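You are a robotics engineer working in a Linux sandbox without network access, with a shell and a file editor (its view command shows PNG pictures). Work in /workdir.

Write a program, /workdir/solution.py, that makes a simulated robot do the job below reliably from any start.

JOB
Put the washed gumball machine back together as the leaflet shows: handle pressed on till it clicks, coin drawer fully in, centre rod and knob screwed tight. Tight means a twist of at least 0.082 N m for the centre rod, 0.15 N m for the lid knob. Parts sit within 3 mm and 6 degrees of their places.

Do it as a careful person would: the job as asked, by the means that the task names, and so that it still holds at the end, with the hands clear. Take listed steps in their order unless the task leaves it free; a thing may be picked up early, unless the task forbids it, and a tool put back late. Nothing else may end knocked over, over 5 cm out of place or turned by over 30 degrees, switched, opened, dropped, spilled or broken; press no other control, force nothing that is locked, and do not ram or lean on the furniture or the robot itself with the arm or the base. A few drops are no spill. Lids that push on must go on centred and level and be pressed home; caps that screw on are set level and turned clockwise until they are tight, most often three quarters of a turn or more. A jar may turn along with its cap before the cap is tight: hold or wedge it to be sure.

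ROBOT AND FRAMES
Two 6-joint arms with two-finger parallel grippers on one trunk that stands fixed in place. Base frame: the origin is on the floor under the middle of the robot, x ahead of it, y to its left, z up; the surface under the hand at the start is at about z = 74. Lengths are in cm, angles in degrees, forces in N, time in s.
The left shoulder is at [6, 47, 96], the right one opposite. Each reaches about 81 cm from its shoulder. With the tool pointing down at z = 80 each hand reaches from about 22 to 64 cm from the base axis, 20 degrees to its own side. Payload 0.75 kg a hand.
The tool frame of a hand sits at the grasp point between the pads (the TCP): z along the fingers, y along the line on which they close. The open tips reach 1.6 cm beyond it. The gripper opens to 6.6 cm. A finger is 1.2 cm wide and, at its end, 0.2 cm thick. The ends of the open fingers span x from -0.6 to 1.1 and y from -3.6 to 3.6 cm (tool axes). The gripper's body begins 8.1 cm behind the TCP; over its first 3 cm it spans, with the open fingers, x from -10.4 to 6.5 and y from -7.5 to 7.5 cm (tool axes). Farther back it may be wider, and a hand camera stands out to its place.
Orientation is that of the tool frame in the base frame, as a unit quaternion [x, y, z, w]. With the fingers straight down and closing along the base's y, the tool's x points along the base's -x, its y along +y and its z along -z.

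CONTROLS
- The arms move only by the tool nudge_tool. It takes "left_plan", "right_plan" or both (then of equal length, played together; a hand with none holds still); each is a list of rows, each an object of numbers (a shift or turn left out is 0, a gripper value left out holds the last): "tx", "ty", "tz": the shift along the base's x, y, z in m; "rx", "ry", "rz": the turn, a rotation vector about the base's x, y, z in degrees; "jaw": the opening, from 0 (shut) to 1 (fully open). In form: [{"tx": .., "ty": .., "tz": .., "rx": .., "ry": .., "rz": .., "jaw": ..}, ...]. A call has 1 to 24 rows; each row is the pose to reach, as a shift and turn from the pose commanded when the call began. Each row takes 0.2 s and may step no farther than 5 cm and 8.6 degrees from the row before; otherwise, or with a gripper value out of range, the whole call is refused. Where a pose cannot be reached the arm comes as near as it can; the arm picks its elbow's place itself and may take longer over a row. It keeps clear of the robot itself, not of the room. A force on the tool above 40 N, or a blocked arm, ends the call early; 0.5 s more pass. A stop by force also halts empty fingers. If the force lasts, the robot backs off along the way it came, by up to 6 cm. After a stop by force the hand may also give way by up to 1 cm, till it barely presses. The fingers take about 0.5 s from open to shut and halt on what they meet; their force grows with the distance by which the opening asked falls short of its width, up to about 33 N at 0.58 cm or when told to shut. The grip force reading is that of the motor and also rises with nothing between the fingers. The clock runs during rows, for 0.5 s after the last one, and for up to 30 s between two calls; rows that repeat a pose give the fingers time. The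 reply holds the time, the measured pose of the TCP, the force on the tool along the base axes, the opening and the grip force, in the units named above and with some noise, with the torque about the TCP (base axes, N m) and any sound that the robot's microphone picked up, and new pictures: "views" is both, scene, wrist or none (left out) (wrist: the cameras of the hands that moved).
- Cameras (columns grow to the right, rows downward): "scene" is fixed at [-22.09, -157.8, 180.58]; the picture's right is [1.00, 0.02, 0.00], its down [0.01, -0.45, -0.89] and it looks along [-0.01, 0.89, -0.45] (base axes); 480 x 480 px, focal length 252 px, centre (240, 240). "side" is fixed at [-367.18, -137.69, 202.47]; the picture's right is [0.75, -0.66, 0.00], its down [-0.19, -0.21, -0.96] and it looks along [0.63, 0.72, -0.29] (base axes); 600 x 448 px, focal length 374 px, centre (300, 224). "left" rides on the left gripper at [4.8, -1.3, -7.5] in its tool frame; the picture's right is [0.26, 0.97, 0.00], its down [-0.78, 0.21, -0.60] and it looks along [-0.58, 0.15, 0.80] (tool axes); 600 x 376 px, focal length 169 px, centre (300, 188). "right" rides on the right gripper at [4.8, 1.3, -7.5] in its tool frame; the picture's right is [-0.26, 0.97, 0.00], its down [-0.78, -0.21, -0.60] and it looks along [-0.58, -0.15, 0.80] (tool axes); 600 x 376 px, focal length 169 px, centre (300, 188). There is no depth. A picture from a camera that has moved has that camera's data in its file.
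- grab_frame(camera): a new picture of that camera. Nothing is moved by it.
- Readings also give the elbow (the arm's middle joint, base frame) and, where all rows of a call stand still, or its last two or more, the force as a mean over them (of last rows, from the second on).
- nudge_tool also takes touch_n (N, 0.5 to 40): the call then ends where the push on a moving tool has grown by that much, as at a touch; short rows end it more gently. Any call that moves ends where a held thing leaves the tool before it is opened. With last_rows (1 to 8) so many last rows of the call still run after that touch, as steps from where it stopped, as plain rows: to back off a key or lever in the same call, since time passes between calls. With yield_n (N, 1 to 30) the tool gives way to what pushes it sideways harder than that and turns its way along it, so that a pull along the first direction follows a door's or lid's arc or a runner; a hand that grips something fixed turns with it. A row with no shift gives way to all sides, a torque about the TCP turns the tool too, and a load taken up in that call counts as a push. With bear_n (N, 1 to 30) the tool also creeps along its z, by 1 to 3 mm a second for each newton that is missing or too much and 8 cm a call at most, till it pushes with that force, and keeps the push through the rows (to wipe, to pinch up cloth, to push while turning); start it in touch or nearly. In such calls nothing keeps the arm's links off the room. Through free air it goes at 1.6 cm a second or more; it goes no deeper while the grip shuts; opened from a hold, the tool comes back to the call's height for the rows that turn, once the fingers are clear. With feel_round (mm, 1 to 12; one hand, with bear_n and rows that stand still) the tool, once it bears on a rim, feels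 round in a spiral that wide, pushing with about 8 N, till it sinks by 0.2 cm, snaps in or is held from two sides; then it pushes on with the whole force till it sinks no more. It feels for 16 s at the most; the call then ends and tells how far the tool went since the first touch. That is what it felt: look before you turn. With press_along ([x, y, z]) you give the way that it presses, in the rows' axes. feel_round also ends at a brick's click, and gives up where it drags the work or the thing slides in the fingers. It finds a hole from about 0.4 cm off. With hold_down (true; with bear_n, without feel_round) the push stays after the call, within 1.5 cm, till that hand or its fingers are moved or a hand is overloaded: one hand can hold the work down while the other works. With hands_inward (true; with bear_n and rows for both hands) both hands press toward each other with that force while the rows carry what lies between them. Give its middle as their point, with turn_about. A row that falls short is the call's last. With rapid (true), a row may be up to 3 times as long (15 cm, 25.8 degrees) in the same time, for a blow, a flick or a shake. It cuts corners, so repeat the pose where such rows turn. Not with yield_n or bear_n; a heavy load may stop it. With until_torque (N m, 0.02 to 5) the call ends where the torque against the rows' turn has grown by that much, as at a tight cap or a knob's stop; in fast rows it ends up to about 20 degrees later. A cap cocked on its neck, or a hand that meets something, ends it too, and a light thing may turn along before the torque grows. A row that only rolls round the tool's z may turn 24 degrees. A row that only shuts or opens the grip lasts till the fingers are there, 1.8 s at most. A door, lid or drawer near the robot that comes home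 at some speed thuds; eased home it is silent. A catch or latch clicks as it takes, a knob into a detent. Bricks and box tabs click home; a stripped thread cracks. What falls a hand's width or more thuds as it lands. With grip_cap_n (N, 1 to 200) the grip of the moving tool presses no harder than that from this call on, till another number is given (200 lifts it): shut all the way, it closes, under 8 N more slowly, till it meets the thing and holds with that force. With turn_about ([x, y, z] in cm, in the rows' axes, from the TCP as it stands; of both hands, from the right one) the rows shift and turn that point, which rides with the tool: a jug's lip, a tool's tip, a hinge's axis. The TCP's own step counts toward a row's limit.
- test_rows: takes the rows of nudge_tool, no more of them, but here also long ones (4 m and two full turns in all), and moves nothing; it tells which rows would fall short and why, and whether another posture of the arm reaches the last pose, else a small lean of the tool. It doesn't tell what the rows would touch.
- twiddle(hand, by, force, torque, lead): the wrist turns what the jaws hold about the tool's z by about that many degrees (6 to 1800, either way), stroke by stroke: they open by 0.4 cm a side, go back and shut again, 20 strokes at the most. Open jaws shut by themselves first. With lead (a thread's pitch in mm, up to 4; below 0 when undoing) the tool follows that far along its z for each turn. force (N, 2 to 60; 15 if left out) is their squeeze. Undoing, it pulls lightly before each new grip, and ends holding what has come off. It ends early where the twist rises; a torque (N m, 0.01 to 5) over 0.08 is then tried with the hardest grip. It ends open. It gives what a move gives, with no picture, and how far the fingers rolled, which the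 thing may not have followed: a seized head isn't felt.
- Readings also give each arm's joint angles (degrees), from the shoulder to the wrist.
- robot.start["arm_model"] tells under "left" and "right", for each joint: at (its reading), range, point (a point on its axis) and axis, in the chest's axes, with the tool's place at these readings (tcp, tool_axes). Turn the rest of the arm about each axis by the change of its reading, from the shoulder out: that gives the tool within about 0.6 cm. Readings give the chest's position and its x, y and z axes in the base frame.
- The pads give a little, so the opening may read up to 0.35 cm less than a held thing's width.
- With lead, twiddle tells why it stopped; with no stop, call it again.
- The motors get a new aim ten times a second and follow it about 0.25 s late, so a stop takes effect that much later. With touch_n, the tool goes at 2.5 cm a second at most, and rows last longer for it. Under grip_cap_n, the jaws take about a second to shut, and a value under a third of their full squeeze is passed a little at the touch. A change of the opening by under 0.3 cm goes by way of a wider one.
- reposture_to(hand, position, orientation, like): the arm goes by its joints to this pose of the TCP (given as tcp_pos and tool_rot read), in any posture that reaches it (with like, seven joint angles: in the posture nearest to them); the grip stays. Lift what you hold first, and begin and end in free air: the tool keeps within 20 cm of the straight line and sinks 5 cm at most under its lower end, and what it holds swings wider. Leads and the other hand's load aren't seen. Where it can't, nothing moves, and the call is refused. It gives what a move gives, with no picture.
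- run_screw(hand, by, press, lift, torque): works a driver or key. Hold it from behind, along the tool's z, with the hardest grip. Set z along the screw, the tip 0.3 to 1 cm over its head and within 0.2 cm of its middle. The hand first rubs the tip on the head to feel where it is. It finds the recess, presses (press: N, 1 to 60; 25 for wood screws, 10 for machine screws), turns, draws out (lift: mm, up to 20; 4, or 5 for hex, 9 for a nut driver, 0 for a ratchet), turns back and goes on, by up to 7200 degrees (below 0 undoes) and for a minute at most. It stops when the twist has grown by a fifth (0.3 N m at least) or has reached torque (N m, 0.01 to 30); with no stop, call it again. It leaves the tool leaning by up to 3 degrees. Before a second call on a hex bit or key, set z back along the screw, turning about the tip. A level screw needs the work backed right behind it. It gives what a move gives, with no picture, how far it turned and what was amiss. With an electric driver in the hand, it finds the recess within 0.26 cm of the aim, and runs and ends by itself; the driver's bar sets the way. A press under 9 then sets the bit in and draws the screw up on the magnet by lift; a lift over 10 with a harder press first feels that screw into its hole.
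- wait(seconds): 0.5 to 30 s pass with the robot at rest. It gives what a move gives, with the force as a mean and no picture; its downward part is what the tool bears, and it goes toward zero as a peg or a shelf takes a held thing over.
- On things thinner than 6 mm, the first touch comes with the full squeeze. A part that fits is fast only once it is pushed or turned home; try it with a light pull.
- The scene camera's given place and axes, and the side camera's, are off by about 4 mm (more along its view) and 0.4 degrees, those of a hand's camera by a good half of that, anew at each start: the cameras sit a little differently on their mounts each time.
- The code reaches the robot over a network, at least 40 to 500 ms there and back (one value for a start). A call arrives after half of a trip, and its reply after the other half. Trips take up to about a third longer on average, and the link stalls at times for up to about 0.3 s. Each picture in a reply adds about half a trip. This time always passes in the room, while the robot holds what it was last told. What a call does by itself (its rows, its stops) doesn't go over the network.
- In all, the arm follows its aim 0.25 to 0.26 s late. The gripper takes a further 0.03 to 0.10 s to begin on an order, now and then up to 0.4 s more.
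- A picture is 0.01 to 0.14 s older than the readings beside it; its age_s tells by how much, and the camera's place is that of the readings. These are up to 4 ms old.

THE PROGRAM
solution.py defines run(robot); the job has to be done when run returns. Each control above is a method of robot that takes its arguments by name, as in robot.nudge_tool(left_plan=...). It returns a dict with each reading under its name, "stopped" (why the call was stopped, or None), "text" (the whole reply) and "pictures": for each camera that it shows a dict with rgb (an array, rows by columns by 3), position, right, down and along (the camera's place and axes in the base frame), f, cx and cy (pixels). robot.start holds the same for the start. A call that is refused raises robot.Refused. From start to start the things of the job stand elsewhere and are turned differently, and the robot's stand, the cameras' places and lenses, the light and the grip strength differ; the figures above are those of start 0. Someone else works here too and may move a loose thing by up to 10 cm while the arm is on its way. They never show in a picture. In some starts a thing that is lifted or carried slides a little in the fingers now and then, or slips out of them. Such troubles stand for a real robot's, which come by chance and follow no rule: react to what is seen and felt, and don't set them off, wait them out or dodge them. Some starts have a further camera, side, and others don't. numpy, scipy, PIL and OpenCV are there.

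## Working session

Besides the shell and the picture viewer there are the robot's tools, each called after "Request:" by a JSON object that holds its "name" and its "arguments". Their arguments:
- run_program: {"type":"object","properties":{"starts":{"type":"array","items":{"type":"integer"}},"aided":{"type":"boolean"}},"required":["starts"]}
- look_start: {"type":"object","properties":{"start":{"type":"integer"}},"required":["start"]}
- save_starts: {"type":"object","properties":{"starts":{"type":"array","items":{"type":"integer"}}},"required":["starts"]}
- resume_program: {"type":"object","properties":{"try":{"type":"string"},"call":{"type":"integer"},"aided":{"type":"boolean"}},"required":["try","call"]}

Start 0 reads:
time_s: 0.0
left_tcp_pos: [32.51, 14.06, 102.25]
left_tool_rot: [0.0, 1.0, 0.005, -0.003]
left_contact_force: [-0.2, -0.2, -1.3]
left_moment: [0.0, -0.03, -0.01]
left_finger_gap: 6.6
left_grasp_force: 0.1
left_joint angles: [51.2, 13.1, 0.0, 80.1, 0.0, 87.6, 51.1]
left_elbow: [13.89, 37.38, 124.1]
right_tcp_pos: [32.87, -13.3, 105.75]
right_tool_rot: [-0.001, 1.0, -0.004, -0.003]
right_contact_force: [-0.7, -0.3, -0.8]
right_moment: [0.05, 0.04, 0.03]
right_finger_gap: 6.6
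right_grasp_force: 0.0
right_joint angles: [51.4, 14.7, 0.0, 71.1, 0.1, 94.8, 51.2]
right_elbow: [14.12, -36.36, 123.67]
chest position: [0.0, 0.03, 96.0]
chest axes: [[1.0, -0.0002, 0.0], [0.0002, 1.0, 0.0], [0.0, 0.0, 1.0]]
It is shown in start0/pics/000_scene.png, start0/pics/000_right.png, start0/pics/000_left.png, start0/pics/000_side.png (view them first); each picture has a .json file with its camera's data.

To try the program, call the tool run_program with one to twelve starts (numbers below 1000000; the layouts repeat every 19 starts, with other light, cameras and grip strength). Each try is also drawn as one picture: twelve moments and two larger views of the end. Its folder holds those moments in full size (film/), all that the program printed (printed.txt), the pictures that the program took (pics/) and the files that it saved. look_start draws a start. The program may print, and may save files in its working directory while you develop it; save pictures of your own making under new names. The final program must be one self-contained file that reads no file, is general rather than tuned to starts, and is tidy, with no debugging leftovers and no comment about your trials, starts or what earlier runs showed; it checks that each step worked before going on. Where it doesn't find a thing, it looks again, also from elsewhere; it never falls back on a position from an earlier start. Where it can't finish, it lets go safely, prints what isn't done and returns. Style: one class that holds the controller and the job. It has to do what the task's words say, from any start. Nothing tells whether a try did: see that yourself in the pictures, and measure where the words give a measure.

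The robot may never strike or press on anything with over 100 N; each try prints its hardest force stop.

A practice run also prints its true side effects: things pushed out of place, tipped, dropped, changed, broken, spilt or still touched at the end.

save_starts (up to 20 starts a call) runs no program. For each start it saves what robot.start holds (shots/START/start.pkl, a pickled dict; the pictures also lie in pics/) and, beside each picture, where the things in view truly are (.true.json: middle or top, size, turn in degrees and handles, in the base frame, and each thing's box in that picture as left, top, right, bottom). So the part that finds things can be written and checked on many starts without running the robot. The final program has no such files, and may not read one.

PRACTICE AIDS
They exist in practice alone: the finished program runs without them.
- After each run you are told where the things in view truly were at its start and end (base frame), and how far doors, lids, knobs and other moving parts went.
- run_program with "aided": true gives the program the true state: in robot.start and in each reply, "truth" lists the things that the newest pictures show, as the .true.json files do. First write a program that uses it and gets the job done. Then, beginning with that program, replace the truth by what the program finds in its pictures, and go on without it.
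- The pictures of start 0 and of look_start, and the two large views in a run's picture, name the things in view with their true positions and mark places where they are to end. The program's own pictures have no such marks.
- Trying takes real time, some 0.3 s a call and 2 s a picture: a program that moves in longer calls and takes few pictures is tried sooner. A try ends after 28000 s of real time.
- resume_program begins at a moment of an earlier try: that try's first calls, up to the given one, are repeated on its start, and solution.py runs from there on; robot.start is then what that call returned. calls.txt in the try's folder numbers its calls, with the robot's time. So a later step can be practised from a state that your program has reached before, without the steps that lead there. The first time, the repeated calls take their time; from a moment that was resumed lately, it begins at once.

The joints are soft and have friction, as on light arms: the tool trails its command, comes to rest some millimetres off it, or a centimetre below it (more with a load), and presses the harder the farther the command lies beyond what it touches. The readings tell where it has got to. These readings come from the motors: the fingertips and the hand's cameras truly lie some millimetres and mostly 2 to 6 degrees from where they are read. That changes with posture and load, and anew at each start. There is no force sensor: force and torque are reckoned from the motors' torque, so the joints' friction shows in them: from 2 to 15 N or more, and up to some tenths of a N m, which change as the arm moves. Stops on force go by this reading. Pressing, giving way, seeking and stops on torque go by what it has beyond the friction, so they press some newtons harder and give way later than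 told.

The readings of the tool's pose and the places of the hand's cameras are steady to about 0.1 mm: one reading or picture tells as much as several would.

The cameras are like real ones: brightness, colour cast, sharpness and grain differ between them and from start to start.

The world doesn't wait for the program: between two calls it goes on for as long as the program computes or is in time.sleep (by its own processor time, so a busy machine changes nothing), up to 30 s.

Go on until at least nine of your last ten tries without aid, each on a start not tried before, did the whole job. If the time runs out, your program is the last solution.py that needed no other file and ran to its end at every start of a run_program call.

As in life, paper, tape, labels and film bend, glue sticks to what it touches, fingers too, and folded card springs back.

```bash
cd /workdir; ls -laR . | head -60; for f in start0/pics/*.json; do echo $f; cat $f; echo; done; nproc; free -g; python3 -V
```

```text
.:
total 16
drwxr-xr-x  4 agent agent 4096 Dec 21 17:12 .
drwxr-xr-x 22 root  root  4096 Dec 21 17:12 ..
drwxr-xr-x  2 agent agent 4096 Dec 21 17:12 pics
drwxr-xr-x  3 agent agent 4096 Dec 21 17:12 start0

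./pics:
total 8
drwxr-xr-x 2 agent agent 4096 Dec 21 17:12 .
drwxr-xr-x 4 agent agent 4096 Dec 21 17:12 ..

./start0:
total 12
drwxr-xr-x 3 agent agent 4096 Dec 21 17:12 .
drwxr-xr-x 4 agent agent 4096 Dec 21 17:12 ..
drwxr-xr-x 2 agent agent 4096 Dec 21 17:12 pics

./start0/pics:
total 1284
drwxr-xr-x 2 agent agent   4096 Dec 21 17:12 .
drwxr-xr-x 3 agent agent   4096 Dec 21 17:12 ..
-rw-r--r-- 1 agent agent    195 Jan  1  1970 000_left.json
-rw-r--r-- 1 agent agent 280772 Jan  1  1970 000_left.png
-rw-r--r-- 1 agent agent    198 Jan  1  1970 000_right.json
-rw-r--r-- 1 agent agent 291403 Jan  1  1970 000_right.png
-rw-r--r-- 1 agent agent    197 Jan  1  1970 000_scene.json
-rw-r--r-- 1 agent agent 353474 Jan  1  1970 000_scene.png
-rw-r--r-- 1 agent agent    198 Jan  1  1970 000_side.json
-rw-r--r-- 1 agent agent 355809 Jan  1  1970 000_side.png
start0/pics/000_left.json
{"position": [27.79, 12.74, 109.82], "right": [-0.256, 0.9666, 0.0134], "down": [0.7807, 0.1985, 0.5926], "along": [0.5702, 0.1621, -0.8054], "f": 169.1, "cx": 300.0, "cy": 188.0, "age_s": 0.093}
start0/pics/000_right.json
{"position": [28.08, -11.86, 113.29], "right": [0.2536, 0.9673, -0.007], "down": [0.7798, -0.2001, 0.5931], "along": [0.5723, -0.1559, -0.8051], "f": 169.1, "cx": 300.0, "cy": 188.0, "age_s": 0.082}
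start0/pics/000_scene.json
{"position": [-22.09, -157.8, 180.58], "right": [0.9999, 0.0151, 0.0], "down": [0.0067, -0.4466, -0.8947], "along": [-0.0135, 0.8946, -0.4466], "f": 252.5, "cx": 240.0, "cy": 240.0, "age_s": 0.089}
start0/pics/000_side.json
{"position": [-367.18, -137.69, 202.47], "right": [0.7523, -0.6588, 0.0], "down": [-0.1879, -0.2145, -0.9585], "along": [0.6315, 0.7211, -0.2851], "f": 374.1, "cx": 300.0, "cy": 224.0, "age_s": 0.1}
2
               total        used        free      shared  buff/cache   available
Mem:               3           0           3           0           0           3
Swap:              0           0           0
Python 3.13.15
```

View /workdir/start0/pics/000_scene.png

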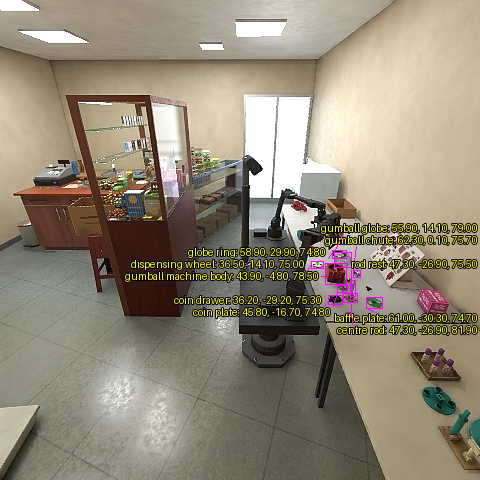

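View /workdir/start0/pics/000_right.png

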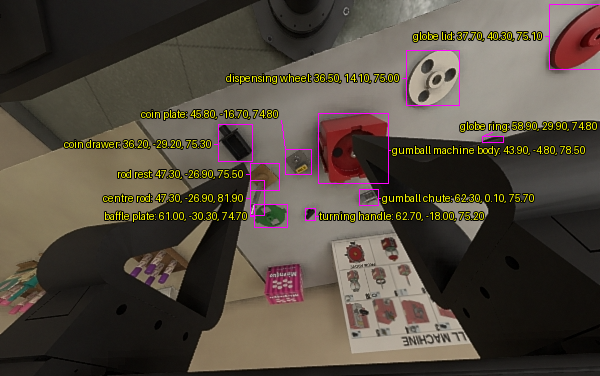

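View /workdir/start0/pics/000_left.png

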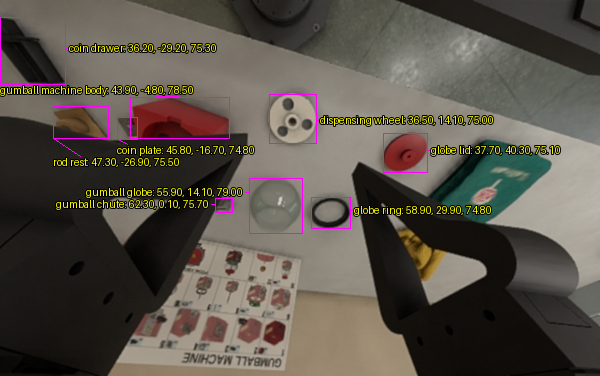

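View /workdir/start0/pics/000_side.png

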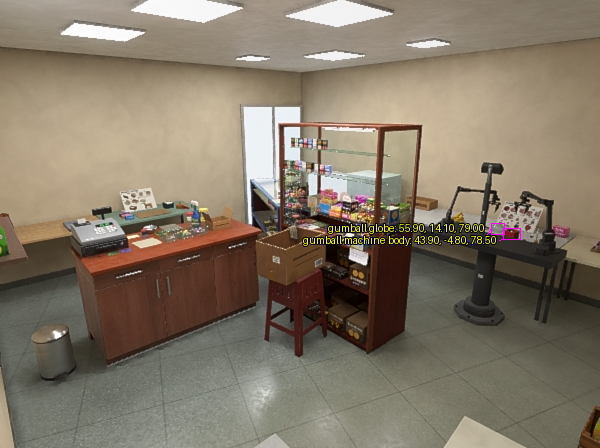

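Request:
{"name": "save_starts", "arguments": {"starts": [0,1,2,3,4,5,6,7,8,9,10,11,12,13,14,15,16,17,18]}}

```text
shots/0: start.pkl, pics/000_scene.true.json, pics/000_right.true.json, pics/000_left.true.json, pics/000_side.true.json
shots/1: start.pkl, pics/000_scene.true.json, pics/000_right.true.json, pics/000_left.true.json, pics/000_side.true.json
shots/2: start.pkl, pics/000_scene.true.json, pics/000_right.true.json, pics/000_left.true.json, pics/000_side.true.json
shots/3: start.pkl, pics/000_scene.true.json, pics/000_right.true.json, pics/000_left.true.json, pics/000_side.true.json
shots/4: start.pkl, pics/000_scene.true.json, pics/000_right.true.json, pics/000_left.true.json, pics/000_side.true.json
shots/5: start.pkl, pics/000_scene.true.json, pics/000_right.true.json, pics/000_left.true.json, pics/000_side.true.json
shots/6: start.pkl, pics/000_scene.true.json, pics/000_right.true.json, pics/000_left.true.json, pics/000_side.true.json
shots/7: start.pkl, pics/000_scene.true.json, pics/000_right.true.json, pics/000_left.true.json, pics/000_side.true.json
shots/8: start.pkl, pics/000_scene.true.json, pics/000_right.true.json, pics/000_left.true.json, pics/000_side.true.json
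shots/9: start.pkl, pics/000_scene.true.json, pics/000_right.true.json, pics/000_left.true.json, pics/000_side.true.json
shots/10: start.pkl, pics/000_scene.true.json, pics/000_right.true.json, pics/000_left.true.json, pics/000_side.true.json
shots/11: start.pkl, pics/000_scene.true.json, pics/000_right.true.json, pics/000_left.true.json, pics/000_side.true.json
shots/12: start.pkl, pics/000_scene.true.json, pics/000_right.true.json, pics/000_left.true.json, pics/000_side.true.json
shots/13: start.pkl, pics/000_scene.true.json, pics/000_right.true.json, pics/000_left.true.json, pics/000_side.true.json
shots/14: start.pkl, pics/000_scene.true.json, pics/000_right.true.json, pics/000_left.true.json, pics/000_side.true.json
shots/15: start.pkl, pics/000_scene.true.json, pics/000_right.true.json, pics/000_left.true.json, pics/000_side.true.json
shots/16: start.pkl, pics/000_scene.true.json, pics/000_right.true.json, pics/000_left.true.json, pics/000_side.true.json
shots/17: start.pkl, pics/000_scene.true.json, pics/000_right.true.json, pics/000_left.true.json, pics/000_side.true.json
shots/18: start.pkl, pics/000_scene.true.json, pics/000_right.true.json, pics/000_left.true.json, pics/000_side.true.json
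```

```bash
cd /workdir; ls shots/0 shots/0/pics; for f in shots/0/pics/*.true.json; do echo $f; cat $f; echo; done; python3 -c "
import pickle
d=pickle.load(open('shots/0/start.pkl','rb'))
for k,v in d.items():
    if k=='pictures':
        for c,p in v.items(): print(c,{a:(b.shape if a=='rgb' else b) for a,b in p.items()})
    else: print(k,repr(v))
"; pip list 2>/dev/null
```

```text
shots/0:
pics
start.pkl

shots/0/pics:
000_left.json
000_left.png
000_left.true.json
000_right.json
000_right.png
000_right.true.json
000_scene.json
000_scene.png
000_scene.true.json
000_side.json
000_side.png
000_side.true.json
shots/0/pics/000_left.true.json
{"time_s": 0.0, "things": [{"name": "gumball machine body", "centre": [43.9, -4.8, 78.5], "size": [11.0, 11.8, 9.0], "yaw": -8.0, "tilt": 0, "foot_top_z": [74.0, 83.0], "box": [130, 97, 229, 138]}, {"name": "coin drawer", "centre": [36.2, -29.2, 75.3], "size": [8.1, 4.8, 2.7], "yaw": -167.0, "tilt": 0, "foot_top_z": [74.0, 76.7], "box": [0, 17, 65, 84]}, {"name": "gumball chute", "centre": [62.3, 0.1, 75.7], "size": [5.0, 3.0, 3.4], "yaw": 102.0, "tilt": 0, "foot_top_z": [74.0, 77.4], "box": [215, 198, 232, 212]}, {"name": "coin plate", "centre": [45.8, -16.7, 74.8], "size": [5.0, 4.8, 1.7], "yaw": -74.0, "tilt": 0, "foot_top_z": [74.0, 75.7], "box": [117, 117, 137, 139]}, {"name": "dispensing wheel", "centre": [36.5, 14.1, 75.0], "size": [9.2, 9.2, 2.0], "yaw": -152.0, "tilt": 0, "foot_top_z": [74.0, 76.0], "box": [269, 94, 316, 143]}, {"name": "baffle plate", "centre": [61.0, -30.3, 74.7], "size": [10.8, 9.2, 1.5], "yaw": 98.0, "tilt": 0, "foot_top_z": [74.0, 75.5]}, {"name": "globe ring", "centre": [58.9, 29.9, 74.8], "size": [11.0, 11.0, 1.6], "yaw": 136.0, "tilt": 0, "foot_top_z": [74.0, 75.6], "box": [311, 197, 350, 228]}, {"name":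 "gumball globe", "centre": [55.9, 14.1, 79.0], "size": [12.8, 12.8, 10.0], "yaw": 1.0, "tilt": 0, "foot_top_z": [74.0, 84.0], "box": [249, 178, 302, 233]}, {"name": "globe lid", "centre": [37.7, 40.3, 75.1], "size": [9.1, 9.1, 2.3], "yaw": 162.0, "tilt": 0, "foot_top_z": [74.0, 76.3], "box": [383, 133, 427, 172]}, {"name": "turning handle", "centre": [62.7, -18.0, 75.2], "size": [3.8, 1.4, 2.4], "yaw": 129.0, "tilt": 0, "foot_top_z": [74.0, 76.4]}, {"name": "centre rod", "centre": [47.3, -26.9, 81.9], "size": [1.2, 1.4, 14.0], "yaw": -68.0, "tilt": 0, "foot_top_z": [74.9, 88.9]}, {"name": "rod rest", "centre": [47.3, -26.9, 75.5], "size": [6.0, 6.0, 3.0], "yaw": -68.0, "tilt": 0, "foot_top_z": [74.0, 77.0], "box": [53, 106, 108, 138]}]}
shots/0/pics/000_right.true.json
{"time_s": 0.0, "things": [{"name": "gumball machine body", "centre": [43.9, -4.8, 78.5], "size": [11.0, 11.8, 9.0], "yaw": -8.0, "tilt": 0, "foot_top_z": [74.0, 83.0], "box": [318, 113, 388, 183]}, {"name": "coin drawer", "centre": [36.2, -29.2, 75.3], "size": [8.1, 4.8, 2.7], "yaw": -167.0, "tilt": 0, "foot_top_z": [74.0, 76.7], "box": [218, 124, 252, 161]}, {"name": "gumball chute", "centre": [62.3, 0.1, 75.7], "size": [5.0, 3.0, 3.4], "yaw": 102.0, "tilt": 0, "foot_top_z": [74.0, 77.4], "box": [359, 189, 378, 205]}, {"name": "coin plate", "centre": [45.8, -16.7, 74.8], "size": [5.0, 4.8, 1.7], "yaw": -74.0, "tilt": 0, "foot_top_z": [74.0, 75.7], "box": [285, 149, 311, 174]}, {"name": "dispensing wheel", "centre": [36.5, 14.1, 75.0], "size": [9.2, 9.2, 2.0], "yaw": -152.0, "tilt": 0, "foot_top_z": [74.0, 76.0], "box": [406, 50, 459, 105]}, {"name": "baffle plate", "centre": [61.0, -30.3, 74.7], "size": [10.8, 9.2, 1.5], "yaw": 98.0, "tilt": 0, "foot_top_z": [74.0, 75.5], "box": [254, 204, 287, 227]}, {"name":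 "globe ring", "centre": [58.9, 29.9, 74.8], "size": [11.0, 11.0, 1.6], "yaw": 136.0, "tilt": 0, "foot_top_z": [74.0, 75.6], "box": [482, 136, 503, 142]}, {"name": "gumball globe", "centre": [55.9, 14.1, 79.0], "size": [12.8, 12.8, 10.0], "yaw": 1.0, "tilt": 0, "foot_top_z": [74.0, 84.0]}, {"name": "globe lid", "centre": [37.7, 40.3, 75.1], "size": [9.1, 9.1, 2.3], "yaw": 162.0, "tilt": 0, "foot_top_z": [74.0, 76.3], "box": [549, 4, 600, 69]}, {"name": "turning handle", "centre": [62.7, -18.0, 75.2], "size": [3.8, 1.4, 2.4], "yaw": 129.0, "tilt": 0, "foot_top_z": [74.0, 76.4], "box": [305, 208, 315, 220]}, {"name": "centre rod", "centre": [47.3, -26.9, 81.9], "size": [1.2, 1.4, 14.0], "yaw": -68.0, "tilt": 0, "foot_top_z": [74.9, 88.9], "box": [250, 180, 264, 215]}, {"name": "rod rest", "centre": [47.3, -26.9, 75.5], "size": [6.0, 6.0, 3.0], "yaw": -68.0, "tilt": 0, "foot_top_z": [74.0, 77.0], "box": [250, 163, 279, 190]}]}
shots/0/pics/000_scene.true.json
{"time_s": 0.0, "things": [{"name": "gumball machine body", "centre": [43.9, -4.8, 78.5], "size": [11.0, 11.8, 9.0], "yaw": -8.0, "tilt": 0, "foot_top_z": [74.0, 83.0], "box": [325, 263, 346, 284]}, {"name": "coin drawer", "centre": [36.2, -29.2, 75.3], "size": [8.1, 4.8, 2.7], "yaw": -167.0, "tilt": 0, "foot_top_z": [74.0, 76.7], "box": [328, 295, 342, 304]}, {"name": "gumball chute", "centre": [62.3, 0.1, 75.7], "size": [5.0, 3.0, 3.4], "yaw": 102.0, "tilt": 0, "foot_top_z": [74.0, 77.4], "box": [353, 270, 360, 277]}, {"name": "coin plate", "centre": [45.8, -16.7, 74.8], "size": [5.0, 4.8, 1.7], "yaw": -74.0, "tilt": 0, "foot_top_z": [74.0, 75.7], "box": [337, 285, 347, 292]}, {"name": "dispensing wheel", "centre": [36.5, 14.1, 75.0], "size": [9.2, 9.2, 2.0], "yaw": -152.0, "tilt": 0, "foot_top_z": [74.0, 76.0], "box":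 [311, 261, 323, 268]}, {"name": "baffle plate", "centre": [61.0, -30.3, 74.7], "size": [10.8, 9.2, 1.5], "yaw": 98.0, "tilt": 0, "foot_top_z": [74.0, 75.5], "box": [366, 297, 382, 308]}, {"name": "globe ring", "centre": [58.9, 29.9, 74.8], "size": [11.0, 11.0, 1.6], "yaw": 136.0, "tilt": 0, "foot_top_z": [74.0, 75.6], "box": [332, 250, 346, 258]}, {"name": "gumball globe", "centre": [55.9, 14.1, 79.0], "size": [12.8, 12.8, 10.0], "yaw": 1.0, "tilt": 0, "foot_top_z": [74.0, 84.0], "box": [334, 252, 351, 267]}, {"name": "globe lid", "centre": [37.7, 40.3, 75.1], "size": [9.1, 9.1, 2.3], "yaw": 162.0, "tilt": 0, "foot_top_z": [74.0, 76.3]}, {"name": "turning handle", "centre": [62.7, -18.0, 75.2], "size": [3.8, 1.4, 2.4], "yaw": 129.0, "tilt": 0, "foot_top_z": [74.0, 76.4]}, {"name": "centre rod", "centre": [47.3, -26.9, 81.9], "size": [1.2, 1.4, 14.0], "yaw": -68.0, "tilt": 0, "foot_top_z": [74.9, 88.9], "box": [350, 280, 355, 296]}, {"name": "rod rest", "centre": [47.3, -26.9, 75.5], "size": [6.0, 6.0, 3.0], "yaw": -68.0, "tilt": 0, "foot_top_z": [74.0, 77.0], "box": [343, 293, 357, 302]}]}
shots/0/pics/000_side.true.json
{"time_s": 0.0, "things": [{"name": "gumball machine body", "centre": [43.9, -4.8, 78.5], "size": [11.0, 11.8, 9.0], "yaw": -8.0, "tilt": 0, "foot_top_z": [74.0, 83.0], "box": [503, 228, 520, 239]}, {"name": "coin drawer", "centre": [36.2, -29.2, 75.3], "size": [8.1, 4.8, 2.7], "yaw": -167.0, "tilt": 0, "foot_top_z": [74.0, 76.7]}, {"name": "gumball chute", "centre": [62.3, 0.1, 75.7], "size": [5.0, 3.0, 3.4], "yaw": 102.0, "tilt": 0, "foot_top_z": [74.0, 77.4]}, {"name": "coin plate", "centre": [45.8, -16.7, 74.8], "size": [5.0, 4.8, 1.7], "yaw": -74.0, "tilt": 0, "foot_top_z": [74.0, 75.7]}, {"name": "dispensing wheel", "centre": [36.5, 14.1, 75.0], "size":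 [9.2, 9.2, 2.0], "yaw": -152.0, "tilt": 0, "foot_top_z": [74.0, 76.0]}, {"name": "baffle plate", "centre": [61.0, -30.3, 74.7], "size": [10.8, 9.2, 1.5], "yaw": 98.0, "tilt": 0, "foot_top_z": [74.0, 75.5]}, {"name": "globe ring", "centre": [58.9, 29.9, 74.8], "size": [11.0, 11.0, 1.6], "yaw": 136.0, "tilt": 0, "foot_top_z": [74.0, 75.6]}, {"name": "gumball globe", "centre": [55.9, 14.1, 79.0], "size": [12.8, 12.8, 10.0], "yaw": 1.0, "tilt": 0, "foot_top_z": [74.0, 84.0], "box": [491, 223, 504, 234]}, {"name": "globe lid", "centre": [37.7, 40.3, 75.1], "size": [9.1, 9.1, 2.3], "yaw": 162.0, "tilt": 0, "foot_top_z": [74.0, 76.3]}, {"name": "turning handle", "centre": [62.7, -18.0, 75.2], "size": [3.8, 1.4, 2.4], "yaw": 129.0, "tilt": 0, "foot_top_z": [74.0, 76.4]}, {"name": "centre rod", "centre": [47.3, -26.9, 81.9], "size": [1.2, 1.4, 14.0], "yaw": -68.0, "tilt": 0, "foot_top_z": [74.9, 88.9]}, {"name": "rod rest", "centre": [47.3, -26.9, 75.5], "size": [6.0, 6.0, 3.0], "yaw": -68.0, "tilt": 0, "foot_top_z": [74.0, 77.0]}]}
stopped None
text 'time_s: 0.0\nleft_tcp_pos: [32.51, 14.06, 102.25]\nleft_tool_rot: [0.0, 1.0, 0.005, -0.003]\nleft_contact_force: [-0.2, -0.2, -1.3]\nleft_moment: [0.0, -0.03, -0.01]\nleft_finger_gap: 6.6\nleft_grasp_force: 0.1\nleft_joint angles: [51.2, 13.1, 0.0, 80.1, 0.0, 87.6, 51.1]\nleft_elbow: [13.89, 37.38, 124.1]\nright_tcp_pos: [32.87, -13.3, 105.75]\nright_tool_rot: [-0.001, 1.0, -0.004, -0.003]\nright_contact_force: [-0.7, -0.3, -0.8]\nright_moment: [0.05, 0.04, 0.03]\nright_finger_gap: 6.6\nright_grasp_force: 0.0\nright_joint angles: [51.4, 14.7, 0.0, 71.1, 0.1, 94.8, 51.2]\nright_elbow: [14.12, -36.36, 123.67]\nchest position: [0.0, 0.03, 96.0]\nchest axes: [[1.0, -0.0002, 0.0], [0.0002, 1.0, 0.0], [0.0, 0.0, 1.0]]'
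time_s 0.0
left_tcp_pos [32.51, 14.06, 102.25]
left_tool_rot [0.0, 1.0, 0.005, -0.003]
left_contact_force [-0.2, -0.2, -1.3]
left_moment [0.0, -0.03, -0.01]
left_finger_gap 6.6
left_grasp_force 0.1
left_joint angles [51.2, 13.1, 0.0, 80.1, 0.0, 87.6, 51.1]
left_elbow [13.89, 37.38, 124.1]
right_tcp_pos [32.87, -13.3, 105.75]
right_tool_rot [-0.001, 1.0, -0.004, -0.003]
right_contact_force [-0.7, -0.3, -0.8]
right_moment [0.05, 0.04, 0.03]
right_finger_gap 6.6
right_grasp_force 0.0
right_joint angles [51.4, 14.7, 0.0, 71.1, 0.1, 94.8, 51.2]
right_elbow [14.12, -36.36, 123.67]
chest position [0.0, 0.03, 96.0]
chest axes [[1.0, -0.0002, 0.0], [0.0002, 1.0, 0.0], [0.0, 0.0, 1.0]]
scene {'position': array([ -22.09, -157.8 ,  180.58]), 'right': array([0.9999, 0.0151, 0.    ]), 'down': array([ 0.0067, -0.4466, -0.8947]), 'along': array([-0.0135,  0.8946, -0.4466]), 'f': 252.5, 'cx': 240.0, 'cy': 240.0, 'age_s': 0.089, 'rgb': (480, 480, 3)}
right {'position': array([ 28.08, -11.86, 113.29]), 'right': array([ 0.2536,  0.9673, -0.007 ]), 'down': array([ 0.7798, -0.2001,  0.5931]), 'along': array([ 0.5723, -0.1559, -0.8051]), 'f': 169.1, 'cx': 300.0, 'cy': 188.0, 'age_s': 0.082, 'rgb': (376, 600, 3)}
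left {'position': array([ 27.79,  12.74, 109.82]), 'right': array([-0.256 ,  0.9666,  0.0134]), 'down': array([0.7807, 0.1985, 0.5926]), 'along': array([ 0.5702,  0.1621, -0.8054]), 'f': 169.1, 'cx': 300.0, 'cy': 188.0, 'age_s': 0.093, 'rgb': (376, 600, 3)}
side {'position': array([-367.18, -137.69,  202.47]), 'right': array([ 0.7523, -0.6588,  0.    ]), 'down': array([-0.1879, -0.2145, -0.9585]), 'along': array([ 0.6315,  0.7211, -0.2851]), 'f': 374.1, 'cx': 300.0, 'cy': 224.0, 'age_s': 0.1, 'rgb': (448, 600, 3)}
arm_model {'left': {'at': [51.15, 13.08, 0.0, 80.07, 0.0, 87.63, 51.1], 'range': [[-175.0, 175.0], [-104.0, 70.0], [0.0, 0.0], [2.0, 178.0], [-175.0, 175.0], [-105.0, 126.0], [-175.0, 175.0]], 'point': [[6.0, 47.0, -4.8], [6.0, 47.0, 0.0], [6.0, 47.0, 0.0], [13.9, 37.19, 27.87], [26.42, 21.64, 26.77], [32.69, 13.86, 26.22], [32.6, 13.98, 15.75]], 'axis': [[0.0, 0.0, -1.0], [0.7788, 0.6273, 0.0], [0.0, 0.0, 0.0], [0.7788, 0.6273, 0.0], [-0.6263, 0.7776, 0.055], [0.7788, 0.6273, 0.0], [0.0085, -0.0106, 0.9999]], 'slides': [False, False, False, False, False, False, False], 'tcp': [32.53, 14.08, 6.25], 'tool_axes': [[-1.0, 0.0, 0.0077], [0.0001, 0.9999, 0.0106], [-0.0077, 0.0106, -0.9999]]}, 'right': {'at': [51.42, 14.71, 0.0, 71.06, 0.07, 94.77, 51.24], 'range': [[-175.0, 175.0], [-104.0, 70.0], [0.0, 0.0], [2.0, 178.0], [-175.0, 175.0], [-105.0, 126.0], [-175.0, 175.0]], 'point': [[6.0, -47.0, -4.81], [6.0, -47.0, 0.0], [6.0, -47.0, 0.0], [14.34, -36.54, 27.5], [26.78, -20.95, 28.98], [33.0, -13.16, 29.72], [32.93, -13.23, 19.24]], 'axis': [[0.0, 0.0, 1.0], [-0.7817, 0.6237, 0.0], [0.0, 0.0, 0.0], [-0.7817, 0.6237, 0.0], [0.622, 0.7796, 0.0737], [-0.7817, 0.6236, 0.0011], [-0.0067, -0.0066, -1.0]], 'slides': [False, False, False, False, False, False, False], 'tcp':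 [32.87, -13.29, 9.74], 'tool_axes': [[-1.0, -0.0024, 0.006], [-0.0025, 1.0, -0.0066], [-0.0059, -0.0066, -1.0]]}}
```

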